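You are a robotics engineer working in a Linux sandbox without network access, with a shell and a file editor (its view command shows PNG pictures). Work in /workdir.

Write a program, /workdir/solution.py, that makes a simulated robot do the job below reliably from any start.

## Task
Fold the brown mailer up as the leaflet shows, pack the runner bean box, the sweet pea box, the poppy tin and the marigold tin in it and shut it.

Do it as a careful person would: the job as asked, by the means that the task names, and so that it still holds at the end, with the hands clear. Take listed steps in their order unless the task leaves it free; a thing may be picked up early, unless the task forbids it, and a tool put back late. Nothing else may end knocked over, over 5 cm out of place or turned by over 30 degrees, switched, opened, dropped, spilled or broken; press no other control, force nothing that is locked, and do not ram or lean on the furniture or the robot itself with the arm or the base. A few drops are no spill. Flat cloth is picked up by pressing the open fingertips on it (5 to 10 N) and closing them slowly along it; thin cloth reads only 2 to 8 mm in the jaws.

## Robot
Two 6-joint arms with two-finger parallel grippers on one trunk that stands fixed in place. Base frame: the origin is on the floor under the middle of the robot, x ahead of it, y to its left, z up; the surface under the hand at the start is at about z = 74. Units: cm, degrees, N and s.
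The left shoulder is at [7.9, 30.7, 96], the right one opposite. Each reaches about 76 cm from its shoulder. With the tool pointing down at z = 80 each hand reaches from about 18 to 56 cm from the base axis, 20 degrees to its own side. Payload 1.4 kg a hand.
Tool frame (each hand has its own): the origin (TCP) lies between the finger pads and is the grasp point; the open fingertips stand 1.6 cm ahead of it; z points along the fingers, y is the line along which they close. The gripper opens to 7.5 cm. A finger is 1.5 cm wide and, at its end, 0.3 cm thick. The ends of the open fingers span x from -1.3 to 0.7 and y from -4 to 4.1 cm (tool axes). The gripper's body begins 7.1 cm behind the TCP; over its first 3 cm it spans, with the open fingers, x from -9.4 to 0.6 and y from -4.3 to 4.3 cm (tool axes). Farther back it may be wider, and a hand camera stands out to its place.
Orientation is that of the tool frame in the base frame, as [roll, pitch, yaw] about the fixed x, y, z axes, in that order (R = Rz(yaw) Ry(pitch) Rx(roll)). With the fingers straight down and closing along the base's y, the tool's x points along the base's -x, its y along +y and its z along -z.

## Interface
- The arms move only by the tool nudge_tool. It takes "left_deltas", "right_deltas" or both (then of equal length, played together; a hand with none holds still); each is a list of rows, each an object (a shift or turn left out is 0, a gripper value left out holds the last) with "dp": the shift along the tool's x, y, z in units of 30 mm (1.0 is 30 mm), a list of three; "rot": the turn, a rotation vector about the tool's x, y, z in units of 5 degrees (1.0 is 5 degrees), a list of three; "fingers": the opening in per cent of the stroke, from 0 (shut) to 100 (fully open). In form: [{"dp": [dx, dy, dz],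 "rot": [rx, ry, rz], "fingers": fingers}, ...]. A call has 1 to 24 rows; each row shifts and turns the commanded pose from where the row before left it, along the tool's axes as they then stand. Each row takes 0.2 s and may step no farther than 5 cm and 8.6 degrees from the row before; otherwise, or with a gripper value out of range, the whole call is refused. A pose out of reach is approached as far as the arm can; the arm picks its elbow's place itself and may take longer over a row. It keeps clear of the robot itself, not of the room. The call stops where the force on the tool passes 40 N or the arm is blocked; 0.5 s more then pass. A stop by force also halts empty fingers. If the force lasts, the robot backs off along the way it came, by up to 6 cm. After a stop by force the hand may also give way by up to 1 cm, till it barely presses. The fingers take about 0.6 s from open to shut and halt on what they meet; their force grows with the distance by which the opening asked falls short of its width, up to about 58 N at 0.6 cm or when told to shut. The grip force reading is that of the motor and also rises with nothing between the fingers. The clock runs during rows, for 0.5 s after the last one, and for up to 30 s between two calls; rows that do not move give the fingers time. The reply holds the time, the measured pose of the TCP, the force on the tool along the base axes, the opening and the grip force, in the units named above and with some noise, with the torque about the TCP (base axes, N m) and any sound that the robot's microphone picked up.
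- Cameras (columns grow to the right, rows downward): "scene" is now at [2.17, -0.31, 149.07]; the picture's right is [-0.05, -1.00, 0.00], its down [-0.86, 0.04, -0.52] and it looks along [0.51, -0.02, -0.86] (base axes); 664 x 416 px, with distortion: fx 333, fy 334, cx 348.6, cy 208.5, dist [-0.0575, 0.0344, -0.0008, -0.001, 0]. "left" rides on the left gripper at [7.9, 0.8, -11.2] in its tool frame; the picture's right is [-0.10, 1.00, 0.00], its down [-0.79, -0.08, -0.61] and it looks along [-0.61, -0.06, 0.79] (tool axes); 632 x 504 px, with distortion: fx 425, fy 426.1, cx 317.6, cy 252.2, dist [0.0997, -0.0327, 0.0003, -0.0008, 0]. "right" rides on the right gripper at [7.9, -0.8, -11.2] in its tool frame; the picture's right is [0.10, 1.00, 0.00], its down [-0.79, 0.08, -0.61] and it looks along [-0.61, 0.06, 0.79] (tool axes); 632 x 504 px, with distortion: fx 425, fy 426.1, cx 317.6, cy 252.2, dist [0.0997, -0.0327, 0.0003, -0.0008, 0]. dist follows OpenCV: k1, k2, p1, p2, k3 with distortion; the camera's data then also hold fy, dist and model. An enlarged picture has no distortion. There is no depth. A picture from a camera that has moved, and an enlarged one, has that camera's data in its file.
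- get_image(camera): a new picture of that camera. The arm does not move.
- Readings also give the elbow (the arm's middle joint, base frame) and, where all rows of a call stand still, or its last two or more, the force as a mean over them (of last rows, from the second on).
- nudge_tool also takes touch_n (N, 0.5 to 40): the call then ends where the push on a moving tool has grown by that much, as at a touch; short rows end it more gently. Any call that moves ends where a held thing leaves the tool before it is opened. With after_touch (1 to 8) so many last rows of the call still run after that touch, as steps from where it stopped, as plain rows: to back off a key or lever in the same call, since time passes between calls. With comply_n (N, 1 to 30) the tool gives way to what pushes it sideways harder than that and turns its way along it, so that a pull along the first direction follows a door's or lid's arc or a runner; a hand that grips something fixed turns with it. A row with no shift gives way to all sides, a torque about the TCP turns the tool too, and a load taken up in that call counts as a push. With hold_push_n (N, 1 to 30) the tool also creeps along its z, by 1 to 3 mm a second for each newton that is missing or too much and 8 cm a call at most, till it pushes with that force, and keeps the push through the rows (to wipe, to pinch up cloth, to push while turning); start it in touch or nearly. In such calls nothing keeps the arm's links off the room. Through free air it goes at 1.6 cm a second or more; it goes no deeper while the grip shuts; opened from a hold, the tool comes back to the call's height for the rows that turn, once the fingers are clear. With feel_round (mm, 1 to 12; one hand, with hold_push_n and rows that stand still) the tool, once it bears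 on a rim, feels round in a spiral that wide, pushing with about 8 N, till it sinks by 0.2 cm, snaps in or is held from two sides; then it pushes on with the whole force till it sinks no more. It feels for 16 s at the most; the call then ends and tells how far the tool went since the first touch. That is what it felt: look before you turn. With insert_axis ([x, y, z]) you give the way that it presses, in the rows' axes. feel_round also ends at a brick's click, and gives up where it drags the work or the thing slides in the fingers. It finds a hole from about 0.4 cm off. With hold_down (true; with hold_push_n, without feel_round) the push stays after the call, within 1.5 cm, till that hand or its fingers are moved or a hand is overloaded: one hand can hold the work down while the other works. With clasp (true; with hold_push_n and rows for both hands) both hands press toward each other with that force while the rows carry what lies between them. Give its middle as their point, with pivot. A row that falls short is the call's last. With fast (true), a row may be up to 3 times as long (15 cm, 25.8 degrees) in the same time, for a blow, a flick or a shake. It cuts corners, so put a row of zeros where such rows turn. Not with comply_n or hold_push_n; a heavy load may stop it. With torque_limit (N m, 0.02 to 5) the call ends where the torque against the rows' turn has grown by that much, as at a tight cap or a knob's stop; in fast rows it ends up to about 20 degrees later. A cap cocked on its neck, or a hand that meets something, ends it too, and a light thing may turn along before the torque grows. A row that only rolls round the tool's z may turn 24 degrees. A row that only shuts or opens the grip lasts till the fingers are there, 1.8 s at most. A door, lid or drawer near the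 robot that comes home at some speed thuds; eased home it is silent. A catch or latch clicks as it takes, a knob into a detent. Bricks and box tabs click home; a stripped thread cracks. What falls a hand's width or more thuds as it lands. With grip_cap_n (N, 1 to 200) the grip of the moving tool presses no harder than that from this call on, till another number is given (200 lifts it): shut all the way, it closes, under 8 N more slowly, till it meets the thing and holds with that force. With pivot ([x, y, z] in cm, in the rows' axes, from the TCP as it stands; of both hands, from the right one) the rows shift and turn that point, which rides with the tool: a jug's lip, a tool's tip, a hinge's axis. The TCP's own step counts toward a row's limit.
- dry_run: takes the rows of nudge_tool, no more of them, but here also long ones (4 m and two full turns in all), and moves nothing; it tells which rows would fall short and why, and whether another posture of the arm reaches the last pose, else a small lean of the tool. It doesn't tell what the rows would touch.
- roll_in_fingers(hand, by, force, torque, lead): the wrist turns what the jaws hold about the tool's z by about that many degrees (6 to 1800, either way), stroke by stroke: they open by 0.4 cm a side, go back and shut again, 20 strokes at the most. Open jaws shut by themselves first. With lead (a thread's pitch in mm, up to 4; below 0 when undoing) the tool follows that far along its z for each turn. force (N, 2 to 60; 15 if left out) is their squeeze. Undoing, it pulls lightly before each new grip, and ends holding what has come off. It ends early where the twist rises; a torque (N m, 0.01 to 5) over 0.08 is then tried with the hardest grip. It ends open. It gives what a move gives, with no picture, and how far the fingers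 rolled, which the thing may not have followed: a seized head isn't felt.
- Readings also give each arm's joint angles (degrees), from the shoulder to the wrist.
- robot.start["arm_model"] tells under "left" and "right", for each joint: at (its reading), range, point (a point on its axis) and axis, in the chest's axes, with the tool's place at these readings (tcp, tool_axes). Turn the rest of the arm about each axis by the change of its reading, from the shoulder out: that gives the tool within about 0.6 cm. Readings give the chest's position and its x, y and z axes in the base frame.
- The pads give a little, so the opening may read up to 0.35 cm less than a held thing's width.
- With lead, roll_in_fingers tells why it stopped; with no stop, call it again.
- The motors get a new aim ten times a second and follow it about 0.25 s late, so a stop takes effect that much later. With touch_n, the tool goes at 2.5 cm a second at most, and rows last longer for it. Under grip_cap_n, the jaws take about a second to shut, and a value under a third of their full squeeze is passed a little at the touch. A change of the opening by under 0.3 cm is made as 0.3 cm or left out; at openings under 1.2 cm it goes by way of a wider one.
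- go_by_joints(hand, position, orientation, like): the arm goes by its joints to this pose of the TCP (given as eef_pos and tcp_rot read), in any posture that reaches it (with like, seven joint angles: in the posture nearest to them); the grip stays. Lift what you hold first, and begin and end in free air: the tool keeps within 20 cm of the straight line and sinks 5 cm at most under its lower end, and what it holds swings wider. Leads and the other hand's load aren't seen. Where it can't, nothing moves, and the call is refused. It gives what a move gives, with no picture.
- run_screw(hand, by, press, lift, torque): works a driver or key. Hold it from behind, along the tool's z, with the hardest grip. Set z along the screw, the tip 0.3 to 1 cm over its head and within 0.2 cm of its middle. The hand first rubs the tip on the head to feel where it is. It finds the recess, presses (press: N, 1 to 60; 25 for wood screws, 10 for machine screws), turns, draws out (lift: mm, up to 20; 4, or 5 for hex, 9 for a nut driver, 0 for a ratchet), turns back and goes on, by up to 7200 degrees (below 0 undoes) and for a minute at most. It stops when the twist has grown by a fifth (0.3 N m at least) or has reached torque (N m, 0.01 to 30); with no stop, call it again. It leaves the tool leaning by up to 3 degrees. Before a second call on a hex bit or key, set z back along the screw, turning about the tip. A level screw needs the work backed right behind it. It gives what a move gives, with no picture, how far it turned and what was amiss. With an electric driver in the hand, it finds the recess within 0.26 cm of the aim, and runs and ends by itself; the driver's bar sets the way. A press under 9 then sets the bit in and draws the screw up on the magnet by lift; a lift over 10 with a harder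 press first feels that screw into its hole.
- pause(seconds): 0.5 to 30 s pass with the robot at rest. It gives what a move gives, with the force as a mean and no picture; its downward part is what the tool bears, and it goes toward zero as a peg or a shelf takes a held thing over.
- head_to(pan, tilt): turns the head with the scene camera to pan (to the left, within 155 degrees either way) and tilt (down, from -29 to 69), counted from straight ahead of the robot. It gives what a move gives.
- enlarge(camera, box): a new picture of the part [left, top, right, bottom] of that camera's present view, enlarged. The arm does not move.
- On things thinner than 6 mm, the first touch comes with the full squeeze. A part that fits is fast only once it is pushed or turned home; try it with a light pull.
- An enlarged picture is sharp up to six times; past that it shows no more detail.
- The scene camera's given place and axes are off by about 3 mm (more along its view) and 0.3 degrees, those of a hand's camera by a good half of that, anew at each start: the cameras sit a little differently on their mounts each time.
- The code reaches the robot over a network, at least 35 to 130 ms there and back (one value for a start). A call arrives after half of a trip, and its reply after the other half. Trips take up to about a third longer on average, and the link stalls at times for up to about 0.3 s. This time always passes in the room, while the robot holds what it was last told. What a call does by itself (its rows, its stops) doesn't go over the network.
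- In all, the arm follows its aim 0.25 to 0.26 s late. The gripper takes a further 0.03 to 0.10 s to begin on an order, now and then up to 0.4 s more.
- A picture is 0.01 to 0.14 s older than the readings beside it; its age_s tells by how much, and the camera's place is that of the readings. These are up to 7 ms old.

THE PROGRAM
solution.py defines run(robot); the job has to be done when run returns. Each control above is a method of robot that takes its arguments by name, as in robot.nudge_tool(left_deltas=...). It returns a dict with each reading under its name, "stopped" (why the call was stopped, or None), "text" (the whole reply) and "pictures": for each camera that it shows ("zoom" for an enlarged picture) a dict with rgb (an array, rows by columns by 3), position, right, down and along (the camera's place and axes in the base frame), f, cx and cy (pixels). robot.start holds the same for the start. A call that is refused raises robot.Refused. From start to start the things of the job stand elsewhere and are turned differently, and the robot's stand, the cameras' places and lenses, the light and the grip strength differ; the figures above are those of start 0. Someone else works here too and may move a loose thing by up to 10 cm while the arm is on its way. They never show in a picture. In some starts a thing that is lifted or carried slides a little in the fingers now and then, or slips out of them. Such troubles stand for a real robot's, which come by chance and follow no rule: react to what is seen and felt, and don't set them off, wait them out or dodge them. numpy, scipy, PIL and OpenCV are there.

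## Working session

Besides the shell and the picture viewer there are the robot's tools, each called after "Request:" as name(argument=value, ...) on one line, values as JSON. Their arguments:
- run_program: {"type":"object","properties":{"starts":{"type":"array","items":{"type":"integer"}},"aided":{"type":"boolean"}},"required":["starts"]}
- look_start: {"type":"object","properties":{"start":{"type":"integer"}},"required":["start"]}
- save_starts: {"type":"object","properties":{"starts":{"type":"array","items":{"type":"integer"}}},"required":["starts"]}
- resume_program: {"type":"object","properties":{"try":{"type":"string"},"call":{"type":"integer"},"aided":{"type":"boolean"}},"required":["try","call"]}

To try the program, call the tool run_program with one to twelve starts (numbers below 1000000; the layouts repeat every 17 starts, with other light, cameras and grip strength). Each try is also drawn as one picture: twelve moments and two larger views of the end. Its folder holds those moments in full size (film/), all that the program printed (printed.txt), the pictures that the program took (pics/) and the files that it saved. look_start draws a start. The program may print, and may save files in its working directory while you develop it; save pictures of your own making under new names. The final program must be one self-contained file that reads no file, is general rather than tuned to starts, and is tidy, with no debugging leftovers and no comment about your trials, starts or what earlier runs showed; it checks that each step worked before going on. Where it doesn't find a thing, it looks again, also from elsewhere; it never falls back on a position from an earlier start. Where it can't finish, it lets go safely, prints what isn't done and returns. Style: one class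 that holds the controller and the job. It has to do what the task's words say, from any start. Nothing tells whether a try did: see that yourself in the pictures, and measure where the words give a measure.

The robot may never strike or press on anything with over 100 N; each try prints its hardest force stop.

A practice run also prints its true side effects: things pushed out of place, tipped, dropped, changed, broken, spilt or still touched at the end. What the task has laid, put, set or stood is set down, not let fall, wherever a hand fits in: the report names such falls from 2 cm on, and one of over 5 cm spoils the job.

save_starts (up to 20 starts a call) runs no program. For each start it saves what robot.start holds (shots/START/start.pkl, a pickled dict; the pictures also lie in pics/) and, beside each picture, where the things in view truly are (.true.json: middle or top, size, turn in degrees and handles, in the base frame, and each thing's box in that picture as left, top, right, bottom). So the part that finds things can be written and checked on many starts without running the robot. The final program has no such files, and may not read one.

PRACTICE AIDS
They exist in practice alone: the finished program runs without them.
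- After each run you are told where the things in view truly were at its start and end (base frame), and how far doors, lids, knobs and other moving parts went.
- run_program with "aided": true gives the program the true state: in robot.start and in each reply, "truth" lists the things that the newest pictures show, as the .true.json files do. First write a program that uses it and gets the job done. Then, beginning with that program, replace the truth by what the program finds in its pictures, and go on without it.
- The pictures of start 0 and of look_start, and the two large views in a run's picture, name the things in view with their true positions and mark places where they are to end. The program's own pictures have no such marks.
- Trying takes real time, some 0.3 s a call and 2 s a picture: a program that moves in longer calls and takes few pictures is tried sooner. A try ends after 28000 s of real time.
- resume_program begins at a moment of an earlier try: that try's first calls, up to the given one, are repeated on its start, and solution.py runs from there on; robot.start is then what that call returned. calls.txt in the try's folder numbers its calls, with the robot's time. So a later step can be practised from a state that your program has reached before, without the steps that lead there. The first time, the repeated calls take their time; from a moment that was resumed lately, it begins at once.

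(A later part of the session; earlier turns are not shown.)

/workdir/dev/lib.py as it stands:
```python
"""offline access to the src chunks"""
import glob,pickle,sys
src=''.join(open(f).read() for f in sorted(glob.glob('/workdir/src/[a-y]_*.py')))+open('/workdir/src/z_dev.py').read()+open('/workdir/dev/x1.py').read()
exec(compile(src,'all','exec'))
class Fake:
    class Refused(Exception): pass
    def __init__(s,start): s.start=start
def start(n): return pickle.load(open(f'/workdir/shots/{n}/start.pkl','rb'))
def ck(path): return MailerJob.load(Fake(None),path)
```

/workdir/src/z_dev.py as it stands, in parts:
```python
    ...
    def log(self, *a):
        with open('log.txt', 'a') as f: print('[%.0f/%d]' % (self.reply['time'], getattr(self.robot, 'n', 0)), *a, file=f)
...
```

```bash
cd /workdir && mv src/g_lid.py src/h_lid.py; sed -i '/self.snap(/d' src/h_lid.py; mkdir -p bak; cp -r src bak/src_068
cat > dev/lg.sh <<'EOF'
#!/bin/bash
# lg.sh RUN pattern-from  n   : log from the line matching the pattern
cd /workdir; for d in runs/$1*; do echo "== $d"; grep -v "^  \|^Traceback\| route " $d/log.txt | sed -n "/$2/,\$p" | head -${3:-40} | sed 's/np.float64//g; s/array//g; s/CHECKPOINT/CK/' | cut -c1-${4:-170}; grep -A1 "^  File" $d/log.txt | grep -o "line [0-9]*, in .*" | tail -4 | tr '\n' ';'; echo; done
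EOF
chmod +x dev/lg.sh; for s in 13 11 1_ 3 9; do s=${s%_}; d=runs/068_start$s; echo == $s;  grep -v "^  \|^Traceback\| route " $d/log.txt | sed -n '/placed/,$p' | head -12 | cut -c1-170; done; grep -h "stopped in\|out of reach" runs/068_start*/stops.txt | cut -c1-330
```

```text
== 13
[139/103] placed [33.3  10.12 74.  ] -175.09005955112892 box -0.1 0.0 0.2/0
[139/103] CHECKPOINT A 068_start13 call 103
[154/108] lift 12 lag 0.7 {bw:22 low:3 fw:8} l(-2.8 -5.3 7.7) F(1 -12 -1) box -0.2 0.5 2.3/0 tilt 22
[161/110] rocked {bw:4 fw:6} box -0.2 0.0 0.5/0 tilt 4
[173/114] front over {bw:6 lfe:-2 fw:136 rfe:-2} l(-3.0 -3.0 2.5) F(-1 -2 7) box 0.5 0.1 0.1/1
[182/117] back over {bw:6 lfe:-4 fw:138 rfe:-4} r(-2.4 1.5 2.2) F(1 2 2) box 0.5 0.1 0.1/1
[230/133] press 9.649831624037091
[230/133] pressed {bw:6 lfe:-10 fw:141 rfe:-10} r(-1.9 1.4 0.9) F(0 0 -0) l(-3.0 -2.8 2.2) F(-1 -3 11) box 0.5 0.2 0.1/1
[233/134] back free {bw:6 lfe:-10 fw:141 rfe:-10} r(-2.7 16.8 4.7) F(4 -0 1) box 0.5 0.2 0.1/1
[236/135] walls {bw:6 fw:84} box 0.7 2.3 0.7/-1 tilt 6
[239/141] PEEK walls 32.8 7.8/-176 back:6 front:84 stale 10 tilt 6
[239/141] CHECKPOINT walls 068_start13 call 141
== 11
[153/105] placed [48.5   0.84 74.  ] 168.8488453277899 box -0.3 -0.2 0.2/0
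[153/105] CHECKPOINT A 068_start11 call 105
[167/110] lift 12 lag 0.6 {row:2 bw:22 fw:9} l(3.4 -5.5 7.5) F(2 -13 2) box -0.3 0.3 2.3/0 tilt 22
[171/111] !! ['stopped in row 16 (left hand): the force on the tool passed its limit at 40 N (the readings are from after the']
<run_path>.Unfinished: a move was cut short
== 1
[229/135] placed [42.8   0.44 74.  ] 15.222792562150147 box 0.1 0.1 0.2/-0
[229/135] CHECKPOINT A 068_start1 call 135
[243/140] lift 12 lag 0.7 {bw:21 low:2 fw:8} r(-3.2 -5.6 7.2) F(0 -13 1) box 0.1 0.5 2.2/-0 tilt 21
[249/142] !! ['right hand out of reach, approached as far as the arm can: row 4 (row 4: joint 4 at its end (1 is at the shoul']
<run_path>.Unfinished: a move was cut short
== 3
[192/129] placed [40.55 -2.82 74.  ] 3.1544298539262625 box 0.0 -0.2 0.2/-0
[192/129] CHECKPOINT A 068_start3 call 129
[206/134] lift 12 lag 0.4 {low:2 bw:21 fw:8} r(-3.4 -5.8 7.4) F(1 -10 2) box -0.0 0.3 2.2/-0 tilt 21
[210/135] !! ['right hand out of reach, approached as far as the arm can: row 18 (row 18: joint 4 at its end (1 is at the sho']
<run_path>.Unfinished: a move was cut short
== 9
[146/104] placed [35.05  5.24 74.  ] -173.18589964095142 box -0.1 0.2 0.2/0
[146/104] CHECKPOINT A 068_start9 call 104
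[161/109] lift 12 lag 0.4 {bw:22 fw:8 low:2} l(-2.7 -5.6 7.6) F(-1 -10 2) box -0.2 0.7 2.3/0 tilt 22
[169/111] rocked {bw:4 fw:2} box -0.2 0.2 0.6/0 tilt 4
[180/115] front over {bw:6 fw:49} l(-3.2 -4.6 0.3) F(1 -10 7) box -0.2 1.5 0.1/-1
[189/118] back over {bw:6 fw:46} r(-2.1 1.4 2.4) F(0 0 1) box -0.2 1.6 0.8/-1 tilt 6
[237/134] press 4.0
[237/134] pressed {bw:6 fw:46} r(-1.9 1.4 1.0) F(-0 0 -1) l(-2.9 -3.7 0.4) F(-0 1 2) box -0.2 1.6 0.7/-1 tilt 5
[240/135] back free {bw:6 fw:46} r(-2.8 16.7 4.9) F(-1 -0 -0) box -0.2 1.6 0.8/-1 tilt 6
[243/136] walls {bw:10 fw:46} box -0.1 2.0 1.1/-1 tilt 10
[247/142] PEEK walls 35.4 3.3/-174 back:10 front:46 stale 10 tilt 10
[247/142] CHECKPOINT walls 068_start9 call 142
right hand out of reach, approached as far as the arm can: row 4 (row 4: joint 4 at its end (1 is at the shoulder); short by 3.6 cm and 7.0 degrees)
stopped in row 16 (left hand): the force on the tool passed its limit at 40 N (the readings are from after the stop); the commanded pose is now the measured one
stopped in row 6 (right hand): the force on the tool passed its limit at 40 N (the readings are from after the stop); the commanded pose is now the measured one
stopped in row 13 (right hand): the force on the tool passed its limit at 40 N (the readings are from after the stop); the commanded pose is now the measured one
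right hand out of reach, approached as far as the arm can: row 18 (row 18: joint 4 at its end (1 is at the shoulder); short by 1.2 cm and 3.0 degrees)
left hand out of reach, approached as far as the arm can: row 6 (row 6: the arm can't take that pose from this posture; short by 2.0 cm and 2.0 degrees)
left hand out of reach, approached as far as the arm can: row 7 (row 7: the arm would meet the robot's body; short by 0.3 cm and 3.0 degrees)
```

```bash
cd /workdir && dev/lg.sh 068_start6 "call 1[0-9][0-9]$" 200 165 | sed -n '/PEEK walls/,$p' | sed 's/lfe:[0-9-]* //; s/lbe:[0-9-]* //' | grep -v "^.*\] free" | head -75
```

```text
[294/159] PEEK walls 40.0 4.0/-161 front:88 rfe:-12 back:82 stale 13 
[294/159] CK walls 068_start6 call 159
[294/159] carry left 7
[312/170] PEEK carried 40.7 0.2/-108 front:87 rfe:-12 back:80 stale 7 
[312/170] carry left 9
[330/181] PEEK carried 41.2 -1.1/-90 front:86 rfe:-12 back:79 stale 6 
[330/181] CK B 068_start6 call 181
[345/186] right back ear {fw:86 rfe:-12 bw:68 rbe:157} r(6.1 5.0 3.7) F(1 -2 1) box 0.0 0.0 0.1/0
[367/191] right front ear {fw:77 rfe:160 bw:68 rbe:94} r(6.5 -3.9 2.8) F(1 0 2) box 0.0 0.0 0.1/0
[389/200] PEEK ears 41.3 -1.3/-90 front:77 rfe:96 back:68 rbe:94 stale 6 
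[402/204] left back ear {fw:78 rfe:97 bw:66 rbe:94} l(-6.3 5.1 3.5) F(-1 -4 1) box 0.0 0.0 0.1/0
[425/209] left front ear {fw:78 rfe:98 bw:66 rbe:94} l(-6.5 -4.1 3.0) F(-2 0 1) box 0.0 0.1 0.1/0
[446/218] PEEK ears 41.5 -1.1/-90 front:79 rfe:96 back:66 rbe:94 stale 7 
[446/218] CK ears 068_start6 call 218
[458/222] back square {fw:79 rfe:96 bw:92 rbe:94} r(8.2 6.4 3.6) F(0 10 -2) box 0.0 0.0 0.1/0
[466/225] front square {fw:91 rfe:96 bw:83 rbe:94} r(3.9 -6.0 4.3) F(1 -4 0) box 0.0 0.0 0.1/0
[468/227] square {fw:88 rfe:96 bw:83 rbe:94} box 0.0 0.0 0.1/0
[476/231] lift 12 lag 0.3 {fw:88 rfe:96 bw:83 riw:16 rwt:14 rbe:94} r(18.6 -0.3 3.3) F(12 -0 3) box 0.0 0.0 0.1/0
[480/233] let go {fw:88 rfe:96 bw:83 riw:6 rbe:94} r(21.8 -0.0 3.8) F(-0 2 0) box 0.0 0.0 0.1/0
[487/235] up {fw:88 rfe:96 bw:83 riw:5 rwt:-2 rbe:94} r(11.0 -0.6 7.2) F(0 -2 -1) box 0.0 0.0 0.1/0
[489/236] over {fw:88 rfe:96 bw:83 riw:5 rwt:-2 rbe:94} r(10.7 -1.2 2.8) F(-0 -1 -0) box 0.0 0.0 0.1/0
[491/237] gap 4.6 {fw:88 rfe:101 bw:83 riw:5 rwt:-2 rbe:94} r(6.9 -0.3 2.5) F(3 -4 0) box 0.0 0.0 0.1/0
[492/238] gap 3.2 {fw:88 rfe:102 bw:83 riw:5 rwt:-2 rbe:94} r(7.8 -0.9 1.1) F(-2 1 0) box 0.0 0.0 0.1/0
[493/239] gap 2.3 {fw:88 rfe:103 bw:83 riw:5 rwt:-2 rbe:94} r(8.2 -1.0 0.6) F(-0 1 1) box 0.0 0.0 0.1/0
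[494/240] pinched 0.20 {fw:87 rfe:91 bw:81 riw:6 rbe:87} r(9.5 -0.7 0.7) F(2 1 0) box 0.0 0.1 0.1/0
[496/242] down 9 clicks 0 {fw:88 rfe:92 bw:81 riw:6 rbe:87} r(9.6 -0.8 0.5) F(4 -3 7) box 0.0 0.1 0.1/0
[497/243] down 14 clicks 0 {fw:88 rfe:92 bw:81 riw:6 rbe:87} r(9.7 -0.9 0.5) F(0 -0 14) box 0.0 0.1 0.1/0
[498/244] down 19 clicks 0 {fw:88 rfe:91 bw:81 riw:6 rbe:87} r(9.7 -1.0 0.4) F(2 1 18) box 0.0 0.1 0.1/0
[499/245] down 24 clicks 0 {fw:88 rfe:92 bw:81 riw:6 rbe:87} r(9.8 -1.1 0.3) F(3 -2 22) box 0.0 0.1 0.1/0
[503/247] rolled {fw:88 rfe:91 bw:80 riw:6 rbe:86} box 0.0 0.1 0.1/0
[509/254] PEEK side1 41.6 -1.3/-90 front:86 rfe:91 back:80 ri:6 rbe:86 stale 6 
[509/254] CK side1 068_start6 call 254
[524/259] lift 12 lag 0.6 {fw:86 lwt:14 liw:15 rfe:91 bw:80 rbe:86} l(-18.3 -0.4 3.2) F(-10 2 2) box -0.1 0.0 0.1/0
[527/261] let go {fw:86 liw:12 rfe:91 bw:80 rbe:86} l(-21.8 -0.0 3.8) F(1 1 -1) box -0.1 0.0 0.1/0
[535/263] up {fw:86 low:91 lwt:12 liw:24 rfe:91 bw:80 rbe:86} l(-11.7 -0.6 7.1) F(-2 -1 1) box -0.1 0.0 0.1/0
[537/264] over {fw:86 low:88 lwt:74 liw:47 rfe:91 bw:80 rbe:86} l(-9.7 -0.4 3.9) F(-0 1 3) box -0.1 0.0 0.1/0
[538/265] gap 4.6 {fw:86 low:89 lwt:72 liw:62 rfe:91 bw:80 rbe:86} l(-7.7 -0.3 3.0) F(-2 0 3) box -0.1 0.0 0.1/0
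[539/266] gap 3.2 {fw:86 low:91 lwt:69 liw:85 rfe:91 bw:81 rbe:86} l(-8.3 -0.3 1.8) F(-2 0 5) box -0.1 0.0 0.1/0
[540/267] gap 2.3 {fw:86 low:90 lwt:68 liw:97 rfe:91 bw:81 rbe:86} l(-8.8 -0.3 1.3) F(-1 1 3) box -0.1 0.0 0.1/0
[542/268] pinched 0.84 {fw:86 low:90 lwt:69 liw:111 rfe:91 bw:82 rbe:86} l(-9.4 -0.2 1.3) F(0 3 2) box 0.0 0.0 0.1/0
[544/270] down 9 clicks 0 {fw:86 low:90 lwt:68 liw:112 rfe:91 bw:82 rbe:86} l(-9.4 -0.4 1.1) F(-1 2 9) box 0.0 0.0 0.1/0
[545/271] down 14 clicks 0 {fw:86 low:90 lwt:68 liw:112 rfe:91 bw:82 rbe:86} l(-9.4 -0.5 1.0) F(-1 -1 13) box 0.0 0.0 0.1/0
[546/272] down 19 clicks 0 {fw:86 low:90 lwt:69 liw:111 rfe:91 bw:82 rbe:86} l(-9.5 -0.8 0.3) F(-1 2 14) box 0.0 0.0 0.1/0
[547/273] down 24 clicks 0 {fw:86 low:90 lwt:69 liw:111 rfe:91 bw:82 rbe:86} l(-9.6 -1.1 0.1) F(0 3 20) box 0.0 0.0 0.1/0
[552/275] rolled {fw:86 low:51 lwt:38 liw:65 rfe:91 bw:82 rbe:86} box -0.1 0.0 0.1/0
[558/282] PEEK side2 41.7 -1.1/-90 front:86 lo:51 lt:38 li:65 rfe:91 back:82 ri:6 rbe:86 stale 6 
[558/282] CK side2 068_start6 call 282
[563/289] take runner bean box ('l', 0, 30, 0, 0.5) [ 0.1 -0. ] 0
[568/291] gap 5.08 13.2 [-0.1  0.1  0.2]
[578/295] set down True 5.08 [-0.   0.2  0.2]
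[587/305] PEEK packed 41.7 -1.2/-90 front:86 lo:43 lt:37 li:63 rfe:91 back:82 ri:6 rbe:86 stale 6 
[587/306] in runner bean box 0.24394477470989184 [-0.3  0.5  0. ] [-0.5  -0.1   1.02] -1.0 0
[592/312] take sweet pea box ('l', 0, 30, 0, 0.5) [-0. -0.] 0
[599/314] gap 4.69 12.2 [-0.2  0.   0.1]
[606/317] set down True 4.69 [-0.3  0.1  0.1]
[617/327] PEEK packed 41.7 -1.2/-90 front:86 lo:51 lt:38 li:65 rfe:91 back:82 ri:6 rbe:86 stale 6 
[617/328] in sweet pea box 0.0567647144950989 [-0.3  0.   0. ] [-0.5  -0.2   0.92] -1.0 0
[622/333] take poppy tin ('r', 0, 30, 0, 0.5) [0.1 0.4] 1
[628/335] gap 4.19 6.0 [-0.1 -0.2  0.1]
[638/339] set down True 4.19 [-0.4 -0.2 -0.1]
[650/350] PEEK packed 41.7 -1.2/-90 front:86 lo:51 lt:38 li:65 rfe:91 back:82 ri:6 rbe:86 stale 5 
[650/351] in poppy tin 0.09873645314778211 [ 0.2 -0.5  0. ] [-0.   -0.6   0.82] -180.0 0
[654/355] take marigold tin ('r', 0, 30, 0, 0.5) [0.1 0. ] 0
[661/357] gap 4.15 12.6 [-0.1 -0.   0.2]
[671/361] set down True 4.15 [-0.3  0.   0.1]
[679/371] PEEK packed 41.7 -1.2/-90 front:86 lo:51 lt:38 li:65 rfe:91 back:82 ri:6 rbe:86 stale 5 
[679/372] in marigold tin 0.08086454876004438 [ 0.3 -0.2  0. ] [-0.   -0.4   0.82] -178.0 0
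[679/372] CK pack 068_start6 call 372
[686/374] gripped {fw:85 low:2 lwt:38 liw:83 bw:85 l:6 tf:27} l(-10.0 0.9 5.4) F(-3 -1 7) r(2.8 7.9 18.0) F(3 -1 3) box 3.3 2.3 0.6/-1 tilt 2
[690/375] twisted {fw:85 low:6 lwt:31 liw:87 bw:77 l:5 tf:87} l(-10.4 1.1 5.5) F(-2 0 9) r(2.8 8.3 17.7) F(6 -0 4) box 3.0 0.5 1.1/-10 tilt 6
[702/378] flap free {fw:85 low:18 liw:65 bw:83 tf:50} box 3.0 0.8 0.1/-7
[708/385] PEEK flap 42.5 -4.2/-97 front:85 lo:18 lt:38 li:65 rfe:91 back:83 ri:6 rbe:86 flap:50 stale 8 
[708/385] CK flap 068_start6 call 385
[716/387] wings gripped {low:18 liw:65 rfe:91 riw:6 rbe:86 tf:50} l(-11.8 6.8 11.5) F(-1 -1 0) r(11.7 6.8 11.8) F(-0 -0 -1) box 0.0 -0.1 0.2/0
[719/388] twisted {low:18 liw:65 rfe:91 bw:83 llw:119 rbe:86 tf:50} l(-7.5 4.1 11.9) F(-4 -2 -0) r(11.7 6.8 11.9) F(-1 -1 0) box 0.0 -0.3 0.2/0
```

```bash
cd /workdir && wc -l src/*.py dev/x1.py dev/sim.py && cat src/a_head.py
```

```text
  227 src/a_head.py
  314 src/b_motion.py
  199 src/c_vision.py
  233 src/d_packs.py
   84 src/e_slide.py
  242 src/f_fold.py
   42 src/g_pack.py
   97 src/h_lid.py
   67 src/z_dev.py
   50 dev/x1.py
  121 dev/sim.py
 1676 total
"""Fold a roll-end mailer, pack four seed packs in it and shut it.

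Lengths are in cm and angles in degrees. The mailer's own axes are u (along its
length), v (from the front wall to the lid) and w (up from the table).
"""
import re
from collections import namedtuple
from itertools import permutations, product

import cv2
import numpy as np
from scipy.ndimage import map_coordinates
from scipy.optimize import least_squares
from scipy.spatial import KDTree
from scipy.spatial.transform import Rotation

X, Y, Z = np.eye(3)
DOWN = np.diag([-1.0, 1.0, -1.0])
HANDS = ("left", "right")
SIDE = {"left": -1, "right": 1}  # sign of u on each hand's side of the mailer
TABLE = 74.0
STAND_FRONT = 15.4  # of the plate that carries the arms, about 15 cm over the table
CARD = 0.28

TIP = np.array([-0.25, 0.0, 1.6])  # end of the shut fingers, in tool axes
JOINTS = [0, 1, 3, 4, 5, 6]
LINK_MASS = np.array([0.6, 1.45, 1.0, 0.45, 0.35, 1.0])
# Errors of an arm: joint zeros, mount, camera seat and sag per N m.
ERROR_MEAN = np.r_[np.zeros(18), 0.05, 0.03, 0.2, 0.35]
ERROR_SPREAD = np.r_[0.7, 0.7, 0.7, 3, 3, 3, [0.8] * 6, [0.17] * 6, 0.02, 0.03, 0.07, 0.15]
WRIST_PLAY = np.array([0, 0, 0, 0.15, 0.1, 0])
WRIST_BEND = 82
GENTLE_GRIP = 9  # N
STIFFNESS = np.array([70, 70, 70, 11, 9, 8])  # of the joints, N m per radian
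# Balls (x, y, z from the fingertips, radius) that cover one finger, and the rest of the hand.
FINGER_BALLS = np.array([(0, 0, -0.8, 1.0), (-0.8, 0.3, -2.8, 1.9), (-2, 0.7, -5.5, 2.8), (-6, 0.7, -7.5, 2.6)])
HAND_BALLS = np.array([*product((-1.3, -7), (-2.5, 2.5), (-10,), (3,)), (-4.2, 0, -14, 3.6),
                       (-4.2, 0, -18, 3.6), (4, 0, -14, 1.5), (9, 0, -14, 2.6)])

HALF_BLANK = [
    (0, -10.38), (0.55, -10.53), (0.95, -10.92), (1.1, -11.45), (9.82, -11.45), (9.82, -11.27),
    (12.53, -11.05), (15, -9.66), (15, -6.35), (14.62, -5.96), (15.92, -5.82), (15.92, -5.4),
    (22.16, -5.08), (22.16, 5.08), (15.92, 5.4), (15.92, 5.82), (14.62, 5.96), (15, 6.38),
    (15, 9.73), (12.53, 11.09), (9.82, 11.27), (9.82, 11.5), (8.98, 11.5), (8.98, 11.7),
    (9.98, 11.92), (10.97, 12.48), (11.97, 13.47), (12.96, 14.85), (13.82, 16.39), (13.82, 20.1),
    (8.98, 21.8), (8.98, 22.49), (8.47, 22.49), (8.47, 25.5), (8.2, 26.5), (7.25, 27.4),
    (6.25, 27.68), (0, 27.68)]
OUTLINE = np.array(HALF_BLANK + [(-u, v) for u, v in HALF_BLANK[-2:0:-1]])
SLOTS = [np.array([(9.2, 1.78), (9.2, 4.16), (9.65, 4.16), (9.65, 1.78)])[::a * b] * (a, b)
         for a in (1, -1) for b in (1, -1)]
# Inside corners of the outline where a fingertip can stand, and the way that each opens.
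NOTCHES = [(np.array([side * u, v, 0]), np.array([side * a, b, 0])) for side in (1, -1)
           for u, v, a, b in ((11.4, 11.9, 0.96, 0.28), (15.6, 6.4, 0.7, 0.7),
                              (15.6, -6.4, 0.7, -0.7), (9.1, 22.7, 0.7, 0.7))]
HUB = np.array([0, 5.5, 0])  # the middle of the whole blank
TABLE_HUE = np.array([-0.24, 0.22])  # log(R/G), log(G/B)

# Each panel's parent, a point on its crease, the way that it extends from there, and its
# corners in the flat blank. Of those in the middle only the half at +u is listed.
MIDDLE_PANELS = {
    "floor": (None, None, None, [(10.08, -5.65), (10.08, 5.65)]),
    "front": ("floor", (0, -5.65), (0, -1), [(9.82, -11.45), (9.82, -5.65)]),
    "back": ("floor", (0, 5.65), (0, 1), [(9.82, 5.65), (9.82, 11.46)]),
    "lid": ("back", (0, 11.46), (0, 1), [(8.98, 11.46), (8.98, 22.46)]),
    "flap": ("lid", (0, 22.46), (0, 1),
             [(8.47, 22.46), (8.47, 25.5), (8.2, 26.5), (7.25, 27.4), (6.25, 27.68)])}
SIDE_PANELS = {
    "front ear": ("front", (9.75, 0), (1, 0), [(9.75, -11.27), (12.53, -11.05), (15, -9.66),
                                              (15, -6.35), (14.62, -5.96), (9.75, -5.96)]),
    "back ear": ("back", (9.75, 0), (1, 0), [(9.75, 5.96), (14.62, 5.96), (15, 6.38),
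                                            (15, 9.73), (12.53, 11.09), (9.75, 11.27)]),
    "wing": ("lid", (8.95, 0), (1, 0), [(8.95, 11.7), (9.98, 11.92), (10.97, 12.48), (11.97, 13.47),
                                       (12.96, 14.85), (13.82, 16.39), (13.82, 20.1), (8.95, 21.8)]),
    "outer": ("floor", (10.08, 0), (1, 0), [(10.08, -5.82), (15.9, -5.82), (15.9, 5.82), (10.08, 5.82)]),
    "top": ("outer", (15.9, 0), (1, 0), [(15.9, -5.4), (16.57, -5.37), (16.57, 5.37), (15.9, 5.4)]),
    "inner": ("top", (16.57, 0), (1, 0), [(16.57, -5.37), (22.16, -5.08), (22.16, 5.08), (16.57, 5.37)])}
Panel = namedtuple("Panel", "parent crease way corners")
PANELS = {name: Panel(parent, crease, way, np.array(half + [(-u, v) for u, v in half[::-1]]))
          for name, (parent, crease, way, half) in MIDDLE_PANELS.items()}
PANELS.update({
    f"{hand} {name}": Panel(parent if parent in MIDDLE_PANELS else f"{hand} {parent}",
                            (side * crease[0], 0), (side, 0), np.array(corners[::side]) * (side, 1))
    for hand, side in SIDE.items() for name, (parent, crease, _, corners) in SIDE_PANELS.items()})

# Each seed pack's size and hue, and the side of the mailer that it goes to.
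Kind = namedtuple("Kind", "size hue side")
PACKS = {"runner bean box": Kind((8.5, 5.2, 2.0), (-0.54, 0.51), -1),
         "sweet pea box": Kind((7.5, 4.8, 1.8), (0.37, -0.62), 1),
         "poppy tin": Kind((6.2, 4.2, 1.7), (1.05, 0.1), -1),
         "marigold tin": Kind((6.2, 4.2, 1.7), (0.55, 0.8), 1)}
# A pack as it lies: the middle of its underside, its axes, and its size along them.
Pack = namedtuple("Pack", "foot axes size")
# A hand's hold on a pack: the fingertips' place and axes in the pack's axes, and its width there.
Grasp = namedtuple("Grasp", "hand tip axes width")

# Where the fingertips are to be, how far open, and the force (N) that they are to exert.
Waypoint = namedtuple("Waypoint", "tip axes opening push", defaults=(None, None, np.zeros(3)))


class Unfinished(Exception):
    """A step of the job could not be done."""


def vec(*values):
    return np.array(values, float)


def unit(v):
    return np.asarray(v, float) / np.linalg.norm(v)


def sin(degrees):
    return np.sin(np.radians(degrees))


def cos(degrees):
    return np.cos(np.radians(degrees))


def wrap(degrees, period=360):
    return (degrees + period / 2) % period - period / 2


def turn(axis, degrees=1.0):
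    """Rotation matrix about a unit axis, or for a rotation vector in degrees."""
    return cv2.Rodrigues(np.radians(np.asarray(axis, float) * degrees))[0]


def turn_of(matrix):
    """Rotation vector, in degrees."""
    return Rotation.from_matrix(matrix).as_rotvec(degrees=True)


def frame(z, x):
    """Tool axes with the fingers along z and the camera's side toward x."""
    z = unit(z)
    x = unit(x - np.dot(x, z) * z)
    return np.column_stack([x, np.cross(z, x), z])


def folded(angles):
    """For each panel, the rotation and shift that take it from the flat blank to its place."""
    poses = {"floor": (np.eye(3), CARD / 2 * Z)}
    for name, (parent, crease, way, _) in PANELS.items():
        if parent:
            rotation, shift = poses[parent]
            bent = rotation @ turn((way[1], -way[0], 0), angles.get(name, 0))
            poses[name] = bent, shift + (rotation - bent)[:, :2] @ crease
    return poses


def panel_points(corners, gap=1.5):
    """Points that cover a panel."""
    grid = np.array([*product(*map(np.arange, corners.min(0), corners.max(0), (gap, gap)))])
    return np.vstack([corners, along_edges(corners, gap)[0].reshape(-1, 2), grid[depth_in(corners, grid) > 0.5]])


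def camera_pose(picture):
    return picture["position"], np.column_stack([picture[k] for k in ("right", "down", "along")])


def posed(picture, position, axes):
    return dict(picture, position=position, right=axes[:, 0], down=axes[:, 1], along=axes[:, 2])


def project(picture, points):
    """Pixels of points; those far outside the view come out negative."""
    d = np.asarray(points, float) - picture["position"]
    depth = d @ picture["along"]
    ahead = depth > 0.55 * np.linalg.norm(d, axis=-1)
    depth = np.where(ahead, depth, 1.0)
    x, y = d @ picture["right"] / depth, d @ picture["down"] / depth
    if "dist" in picture:
        k1, k2, p1, p2, k3 = picture["dist"]
        r2 = x * x + y * y
        gain = 1 + r2 * (k1 + r2 * (k2 + r2 * k3))
        x, y = (x * gain + 2 * p1 * x * y + p2 * (r2 + 2 * x * x),
                y * gain + 2 * p2 * x * y + p1 * (r2 + 2 * y * y))
    pixels = np.stack([picture["f"] * x + picture["cx"],
                       picture.get("fy", picture["f"]) * y + picture["cy"]], -1)
    return np.where(ahead[..., None], pixels, -99.0)


def in_view(picture, pixels, border=0):
    height, width = picture["rgb"].shape[:2]
    return np.all((pixels > border) & (pixels < vec(width, height) - 1 - border), axis=-1)


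def sample(image, pixels):
    """Values of an image on a grid of pixels."""
    pixels = pixels.astype(np.float32)
    return cv2.remap(image.astype(np.float32), pixels[..., 0], pixels[..., 1], cv2.INTER_LINEAR)


def depth_in(polygon, points):
    """How far points lie inside a convex counter-clockwise polygon; negative outside."""
    edges = np.roll(polygon, -1, 0) - polygon
    inward = edges[:, ::-1] * (-1, 1) / np.linalg.norm(edges, axis=1)[:, None]
    return np.min(np.asarray(points)[..., :2] @ inward.T - np.sum(polygon * inward, axis=1), axis=-1)


def hand_hull(opening):
    """Outermost points of the fingers, the gripper's body and the camera, from the fingertips."""
    fingers = [(x, side * (opening / 2 + thick), z) for side in (-1, 1)
               for z, thick, back in ((0, 0.3, -0.6), (-2.6, 0.9, -2.8), (-5.6, 2.3, -5.8))
               for x in (back, 0.85)]
    return np.array(fingers + [*product((-9.2, -4, 0.9), (-4.3, 0, 4.3), (-8.7,)),
                               *product((10.6,), (-2, 2), (-12.3, -15.5))])


def hover(point):
    """Where the fingertips wait, a little short of a waypoint."""
    return point.tip - 4 * point.axes[:, 2] + 1.2 * Z


def along_edges(polygon, gap=0.4):
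    """Points along a counter-clockwise polygon, and the outward normals there."""
    points, normals = [], []
    for a, b in zip(polygon, np.roll(polygon, -1, 0)):
        length = np.linalg.norm(b - a)
        count = int(length / gap + 0.2)
        for k in range(count):
            points.append(a + (b - a) * (k + 0.5) / count)
            normals.append(vec(b[1] - a[1], a[0] - b[0]) / length)
    return np.array(points), np.array(normals)
```

```bash
cd /workdir && cat src/b_motion.py
```

```text
class MailerJob:
    """The controller of the two arms, and the job."""

    def __init__(self, robot):
        self.robot = robot
        self.reply = robot.start
        self.chain, self.camera_seat = {}, {}
        for hand in HANDS:
            model = robot.start["arm_model"][hand]
            chest = np.array(robot.start["chest position"])
            self.chain[hand] = dict(
                at=np.array(model["at"])[JOINTS], range=np.array(model["range"])[JOINTS],
                point=np.array(model["point"])[JOINTS] + chest,
                axis=np.array([unit(model["axis"][j]) for j in JOINTS]),
                tcp=model["tcp"] + chest,
                axes=Rotation.from_matrix(np.transpose(model["tool_axes"])).as_matrix())
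            tcp, axes = self.reading(hand)
            position, view = camera_pose(robot.start["pictures"][hand])
            self.camera_seat[hand] = axes.T @ (position - tcp), axes.T @ view
        self.lens = {hand: robot.start["pictures"][hand] for hand in HANDS}
        self.errors = {hand: ERROR_MEAN.copy() for hand in HANDS}
        self.command = {hand: self.reading(hand) for hand in HANDS}
        self.aim = {hand: Waypoint(*self.tip(hand)) for hand in HANDS}
        self.astray = False  # whether a cut move has left the commanded poses unknown
        self.clicks = 0
        self.scene_fix = np.zeros(3), np.eye(3)
        self.origin, self.axes, self.angles = None, None, {}
        self.overview, self.top, self.leaflet = None, None, None
        self.packs, self.packed = {}, {}  # those on the table, and those in the mailer

    # ----- Kinematics -----

    def forward(self, hand, angles):
        """TCP, tool axes, and the joints' points and axes, by the nominal model."""
        chain = self.chain[hand]
        rotation, shift = np.eye(3), np.zeros(3)
        points, axes = [], []
        for point, axis, angle in zip(chain["point"], chain["axis"], angles - chain["at"]):
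            points.append(rotation @ point + shift)
            axes.append(rotation @ axis)
            rotation = rotation @ turn(axis, angle)
            shift = points[-1] - rotation @ point
        return (rotation @ chain["tcp"] + shift, rotation @ chain["axes"],
                np.array(points), np.array(axes))

    def inverse(self, hand, tcp, axes, guess=None):
        """Joint angles for a pose, and by how many degrees they stay within their ranges."""
        chain = self.chain[hand]
        angles = vec(0, 40, 90, 30, 90, 0) if guess is None else np.array(guess, float)
        for _ in range(40):
            now, now_axes, points, joint_axes = self.forward(hand, angles)
            miss = np.r_[tcp - now, 15 * cv2.Rodrigues(axes @ now_axes.T)[0].ravel()]
            if np.linalg.norm(miss) < 0.01:
                low, high = chain["range"].T
                return angles, min(np.min(angles - low), np.min(high - angles))
            jacobian = np.vstack([np.cross(joint_axes, now - points).T, 15 * joint_axes.T])
            step = np.degrees(np.linalg.solve(jacobian.T @ jacobian + 0.3 * np.eye(6),
                                              jacobian.T @ miss))
            angles = angles + step * min(1, 25 / np.abs(step).max())
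            angles[2] = max(angles[2], 1)
        return angles, -10 * np.linalg.norm(miss)

    def gravity_torques(self, hand, angles):
        tcp, axes, points, joint_axes = self.forward(hand, angles)
        centres = np.vstack([points[0], (points[1:4] + points[2:5]) / 2,
                             tcp + axes @ (-4.4, 0, -16.6), tcp + axes @ (-4, 0, -8.5)])
        moments = [LINK_MASS[j:] @ (centres[j:] - points[j]) for j in range(6)]
        return 0.0981 * np.sum(np.cross(moments, -Z) * joint_axes, axis=1)

    def true_pose(self, hand, angles, errors=None, torques=None):
        """Where the TCP truly is at these joint readings."""
        errors = self.errors[hand] if errors is None else errors
        torques = self.gravity_torques(hand, angles) if torques is None else torques
        sag = np.r_[0, errors[18:], 0] * torques + WRIST_PLAY * np.tanh(torques / 0.05)
        tcp, axes, points, _ = self.forward(hand, angles + errors[:6] + sag)
        mount = turn(errors[9:12])
        return points[0] + errors[6:9] + mount @ (tcp - points[0]), mount @ axes

    def true_camera(self, hand, tcp, axes, errors=None):
        errors = self.errors[hand] if errors is None else errors
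        position, view = self.camera_seat[hand]
        return tcp + axes @ (position + errors[12:15]), axes @ turn(errors[15:18]) @ view

    def reading(self, hand):
        return (np.array(self.reply[hand + "_eef_pos"]),
                Rotation.from_euler("xyz", self.reply[hand + "_tcp_rot"], degrees=True).as_matrix())

    def joints(self, hand, pose=None):
        """Joint angles at a pose as it is read (the present one by default)."""
        guess = np.array(self.reply[hand + "_joint angles"])[JOINTS]
        return self.inverse(hand, *(pose or self.reading(hand)), guess)[0]

    def tip(self, hand, pose=None):
        """True place of the fingertips' middle, and the true tool axes."""
        tcp, axes = self.true_pose(hand, self.joints(hand, pose))
        return tcp + axes @ TIP, axes

    def jacobian(self, hand, angles):
        """How the tip moves with the joints, in m per radian."""
        tcp, axes, points, joint_axes = self.forward(hand, angles)
        return np.cross(joint_axes, tcp + axes @ TIP - points).T / 100

    def order_for(self, hand, tip, axes, push, angles):
        """The pose to command so that the tip truly gets there and pushes with that force.

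        Where the wrist would bend too far, the hand leans as much as it must.
        """
        for _ in range(6):
            read, read_axes, _, joint_axes = self.forward(hand, angles)
            tcp, true_axes = self.true_pose(hand, angles)
            order = tip - axes @ TIP + read - tcp, read_axes @ true_axes.T @ axes
            before, angles = angles, self.inverse(hand, *order, angles)[0]
            if angles[3] > WRIST_BEND + 1:
                axes = turn(joint_axes[3], 0.6 * (WRIST_BEND - angles[3])) @ axes
            elif np.abs(angles - before).max() < 1:
                break
        if push.any():
            give = np.degrees(push @ self.jacobian(hand, angles) / STIFFNESS)
            limits = self.chain[hand]["range"] + (1.5, -1.5)
            order = self.forward(hand, np.clip(angles + give, *limits.T))[:2]
        return order, angles

    # ----- Motion -----

    def rows_through(self, ways, step, swing):
        """Cut the hands' waypoints into rows that they play together, slowing down toward the table."""
        rows = {hand: [] for hand in ways}
        last = {hand: self.aim[hand] for hand in ways}
        for k in range(max(len(way) for way in ways.values())):
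            legs, count = {}, 1
            for hand, way in ways.items():
                start, goal = last[hand], Waypoint(*way[min(k, len(way) - 1)])
                last[hand] = goal = goal._replace(
                    tip=start.tip if goal.tip is None else np.array(goal.tip, float),
                    axes=start.axes if goal.axes is None else goal.axes)
                spin = turn_of(start.axes.T @ goal.axes)
                legs[hand] = start, goal, spin
                count = max(count, int(np.linalg.norm(goal.tip - start.tip) / step + 0.999),
                            int(np.linalg.norm(goal.push - start.push) / 3 + 0.999),
                            int(np.linalg.norm(spin) / swing + 0.999))
            part = 0
            while part < 1:
                stride = 1 / count
                for start, goal, _ in legs.values():
                    sink = max(start.tip[2] - goal.tip[2], 1e-6)
                    stride = min(stride, max(0.4 * (start.tip[2] - part * sink - TABLE), 0.6) / sink)
                part = part + stride if part + stride < 0.999 else 1
                for hand, (start, goal, spin) in legs.items():
                    opening = goal.opening
                    if opening is not None and start.opening is not None:
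                        opening = start.opening + part * (opening - start.opening)
                    rows[hand].append(Waypoint(
                        start.tip + part * (goal.tip - start.tip), start.axes @ turn(spin, part),
                        opening, start.push + part * (goal.push - start.push)))
        return rows

    def move(self, ways, step=4.0, swing=8.0, carrying=False, **options):
        """Play waypoints for one hand or both. False if the move was cut short.

        Card that snaps away from the fingers stops a call; unless carrying, the move goes on.
        """
        rows = self.rows_through(ways, step, swing)
        total = len(next(iter(rows.values())))
        for first in range(0, total, 24):
            deltas = {hand + "_deltas": self.deltas(hand, rows[hand][first:first + 24])
                      for hand in rows}
            self.reply = self.robot.nudge_tool(**deltas, **options)
            self.trace(deltas)
            text = self.reply["text"]
            self.clicks += "".join(re.findall("heard:.*", text)).count("click")
            if self.reply["stopped"] or "out of reach" in text:
                aims, self.astray = dict(self.aim), True
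                for hand in HANDS:
                    self.command[hand] = self.reading(hand)
                    self.aim[hand] = Waypoint(*self.tip(hand))
                slipped = re.search(r"row (\d+).*held thing left", text)
                if carrying or not slipped:
                    return False
                done = first + int(slipped[1]) - 1
                rest = {hand: rows[hand][done:] if hand in rows else [aims[hand]] for hand in HANDS}
                return self.move(rest, step, swing, **options)
        return True

    def go(self, ways, **options):
        """A move that has to run to its end."""
        if not self.move(ways, **options):
            raise Unfinished("a move was cut short")

    def deltas(self, hand, rows):
        """The rows as steps from the commanded pose."""
        angles, steps = self.joints(hand, self.command[hand]), []
        for row in rows:
            (last, last_axes), aim = self.command[hand], self.aim[hand]
            shift, spin = np.zeros(3), np.zeros(3)
            if not all(np.allclose(row[k], aim[k]) for k in (0, 1, 3)):
                (order, axes), angles = self.order_for(hand, row.tip, row.axes, row.push, angles)
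                shift, spin = last_axes.T @ (order - last), turn_of(last_axes.T @ axes)
                shift *= min(1, 4.9 / max(np.linalg.norm(shift), 1e-9))
                spin *= min(1, 8.5 / max(np.linalg.norm(spin), 1e-9))
            steps.append({"dp": (shift / 3).tolist(), "rot": (spin / 5).tolist()})
            if row.opening is not None:
                steps[-1]["fingers"] = float(np.clip(row.opening / 7.5 * 100, 0, 100))
            self.command[hand] = last + last_axes @ shift, last_axes @ turn(spin)
            self.aim[hand] = row if row.opening is not None else row._replace(opening=aim.opening)
        return steps

    def settle(self, goals, tolerance=0.1, tries=3):
        """Bring free tips to their goals in spite of the joints' friction."""
        for _ in range(tries):
            misses = {hand: goal - self.tip(hand)[0] for hand, goal in goals.items()}
            ways = {hand: [(self.aim[hand][0] + 0.8 * miss, None)]
                    for hand, miss in misses.items() if np.linalg.norm(miss) > tolerance}
            if not ways:
                return
            self.move(ways)

    def lag(self, hand):
        """How far the tip stays from its aim: the push that it gives, as by a spring."""
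        return self.tip(hand)[0] - self.aim[hand][0]

    def gap(self, hand):
        return self.reply[hand + "_finger_gap"]

    def arm_balls(self, hand, angles, opening):
        """Centres and radii of balls that cover the hand, the wrist and the forearm."""
        tcp, axes, points, _ = self.forward(hand, angles + self.errors[hand][:6])
        finger = FINGER_BALLS + (0, opening / 2, 0, 0)
        balls = np.vstack([finger, finger * (1, -1, 1, 1), HAND_BALLS])
        centres = tcp + (balls[:, :3] + TIP) @ axes.T
        motor = points[4] + 0.6 * (points[4] - tcp - axes @ (-4.4, 0, -16.6))
        return (np.vstack([centres, motor, (motor + points[3]) / 2, np.linspace(points[3], points[2], 6)[:3]]),
                np.r_[balls[:, 3], 4, 4.2, 4.2, 4.2, 4.2])

    def card_points(self):
        """Points that cover the mailer as it now stands."""
        return self.origin + np.vstack([panel_points(PANELS[name].corners) @ rotation[:, :2].T + shift
                                        for name, (rotation, shift) in folded(self.angles).items()]) @ self.axes.T

    def obstacles(self, hand):
        """Points on the mailer, on the packs and round the other arm."""
        points = [self.card_points()] + [pack.foot + pack.size * (a, b, 1) @ pack.axes.T
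                                         for pack in self.packs.values() for a, b in product((-0.5, 0, 0.5), repeat=2)]
        other = HANDS[hand == "left"]
        centres, radii = self.arm_balls(other, self.joints(other), self.gap(other))
        points += [centres + (radii[:, None] + 1) * way for way in (X, -X, Y, -Y, Z, -Z)]
        return KDTree(np.vstack(points))

    def clearance(self, hand, angles, opening, obstacles):
        """How far the arm stays from the things, the table, the stand and what is beside the table."""
        centres, radii = self.arm_balls(hand, angles, opening)
        x, y, z = centres.T
        distances = (obstacles.query(centres)[0], z - TABLE, 1 - depth_in(self.leaflet, centres),
                     1 + np.hypot(np.maximum(x - STAND_FRONT, 0), np.maximum(np.abs(z - 89) - 1.5, 0)),
                     6 + y - self.top[:, 1].min(), 6 + self.top[:, 1].max() - y)
        return np.min(distances - radii)

    def route(self, hand, first, last, opening):
        """Joint angles on a way between two postures that gives the obstacles a wide berth."""
        def leg(a, b):
            return np.linspace(a, b, int(np.abs((b - a) * (1.5, 1.5, 1.5, 1, 1, 0.7)).max() / 7) + 2)[1:]

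        if self.origin is None:
            return leg(first, last)
        obstacles, rng = self.obstacles(hand), np.random.default_rng(0)
        ends = [self.clearance(hand, angles, opening, obstacles) for angles in (first, last)]
        low, high = (self.chain[hand]["range"] + (8, -8)).T
        best, least = None, np.inf
        for spread in np.r_[0, np.linspace(3, 22, 250)]:
            via = first + rng.uniform(0.15, 0.85, 6 if spread else 1) * (last - first)
            via = np.clip(via + spread * rng.normal(size=6), low, high)
            path = np.vstack([leg(first, via), leg(via, last)])
            cost = 0.01 * len(path)
            for k, angles in enumerate(path[:-1]):
                wanted = min(3.5, ends[0] + 0.5 * k, ends[1] + 0.5 * (len(path) - 2 - k))
                cost += max(wanted - self.clearance(hand, angles, opening, obstacles), 0) ** 2
                if cost > least:
                    break
            if cost < least:
                best, least = path, cost
                if cost < 0.01 * len(path) + 0.1:
                    break
        if spread: self.log("route", hand, round(spread), len(best), round(least, 1), np.round(ends, 1))
        return best

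    def way_to(self, hand, tip, axes, opening=None):
        """Waypoints that take a free hand to a pose by its joints, never below both its ends."""
        guess = self.inverse(hand, tip - axes @ TIP, axes)[0]
        last = self.order_for(hand, tip, axes, np.zeros(3), guess)[1]
        path = self.route(hand, self.joints(hand, self.command[hand]), last, max(self.gap(hand), opening or 0))
        floor, way = min(self.aim[hand].tip[2], tip[2]), []
        for angles in path[:-1]:
            tcp, turned = self.true_pose(hand, angles)
            way.append(Waypoint(np.maximum(tcp + turned @ TIP, (-np.inf, -np.inf, floor)), turned, opening))
        return way + [Waypoint(tip, axes, opening)]

    def park(self, *hands):
        """Draw the hands up and take them out of the scene camera's view."""
        hands = hands or HANDS
        low = [hand for hand in hands if self.aim[hand].tip[2] < TABLE + 5]
        if low:
            self.move({hand: [(np.r_[self.aim[hand].tip[:2], TABLE + 7], None)] for hand in low})
        self.move({hand: self.way_to(hand, vec(26, -46 * SIDE[hand], 96), DOWN) for hand in hands}, step=4.8)
        if self.astray and hands == HANDS:
            for hand in HANDS:
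                self.command[hand] = vec(26, -46 * SIDE[hand], 97), DOWN
                self.reply = self.robot.go_by_joints(
                    hand=hand, position=self.command[hand][0].tolist(), orientation=[180, 0, 180])
                self.aim[hand] = Waypoint(*self.tip(hand, self.command[hand]))
            self.astray = False

    def at(self, u, v, w=0.0):
        """A point given in the mailer's axes."""
        return self.origin + self.axes @ vec(u, v, w)
```

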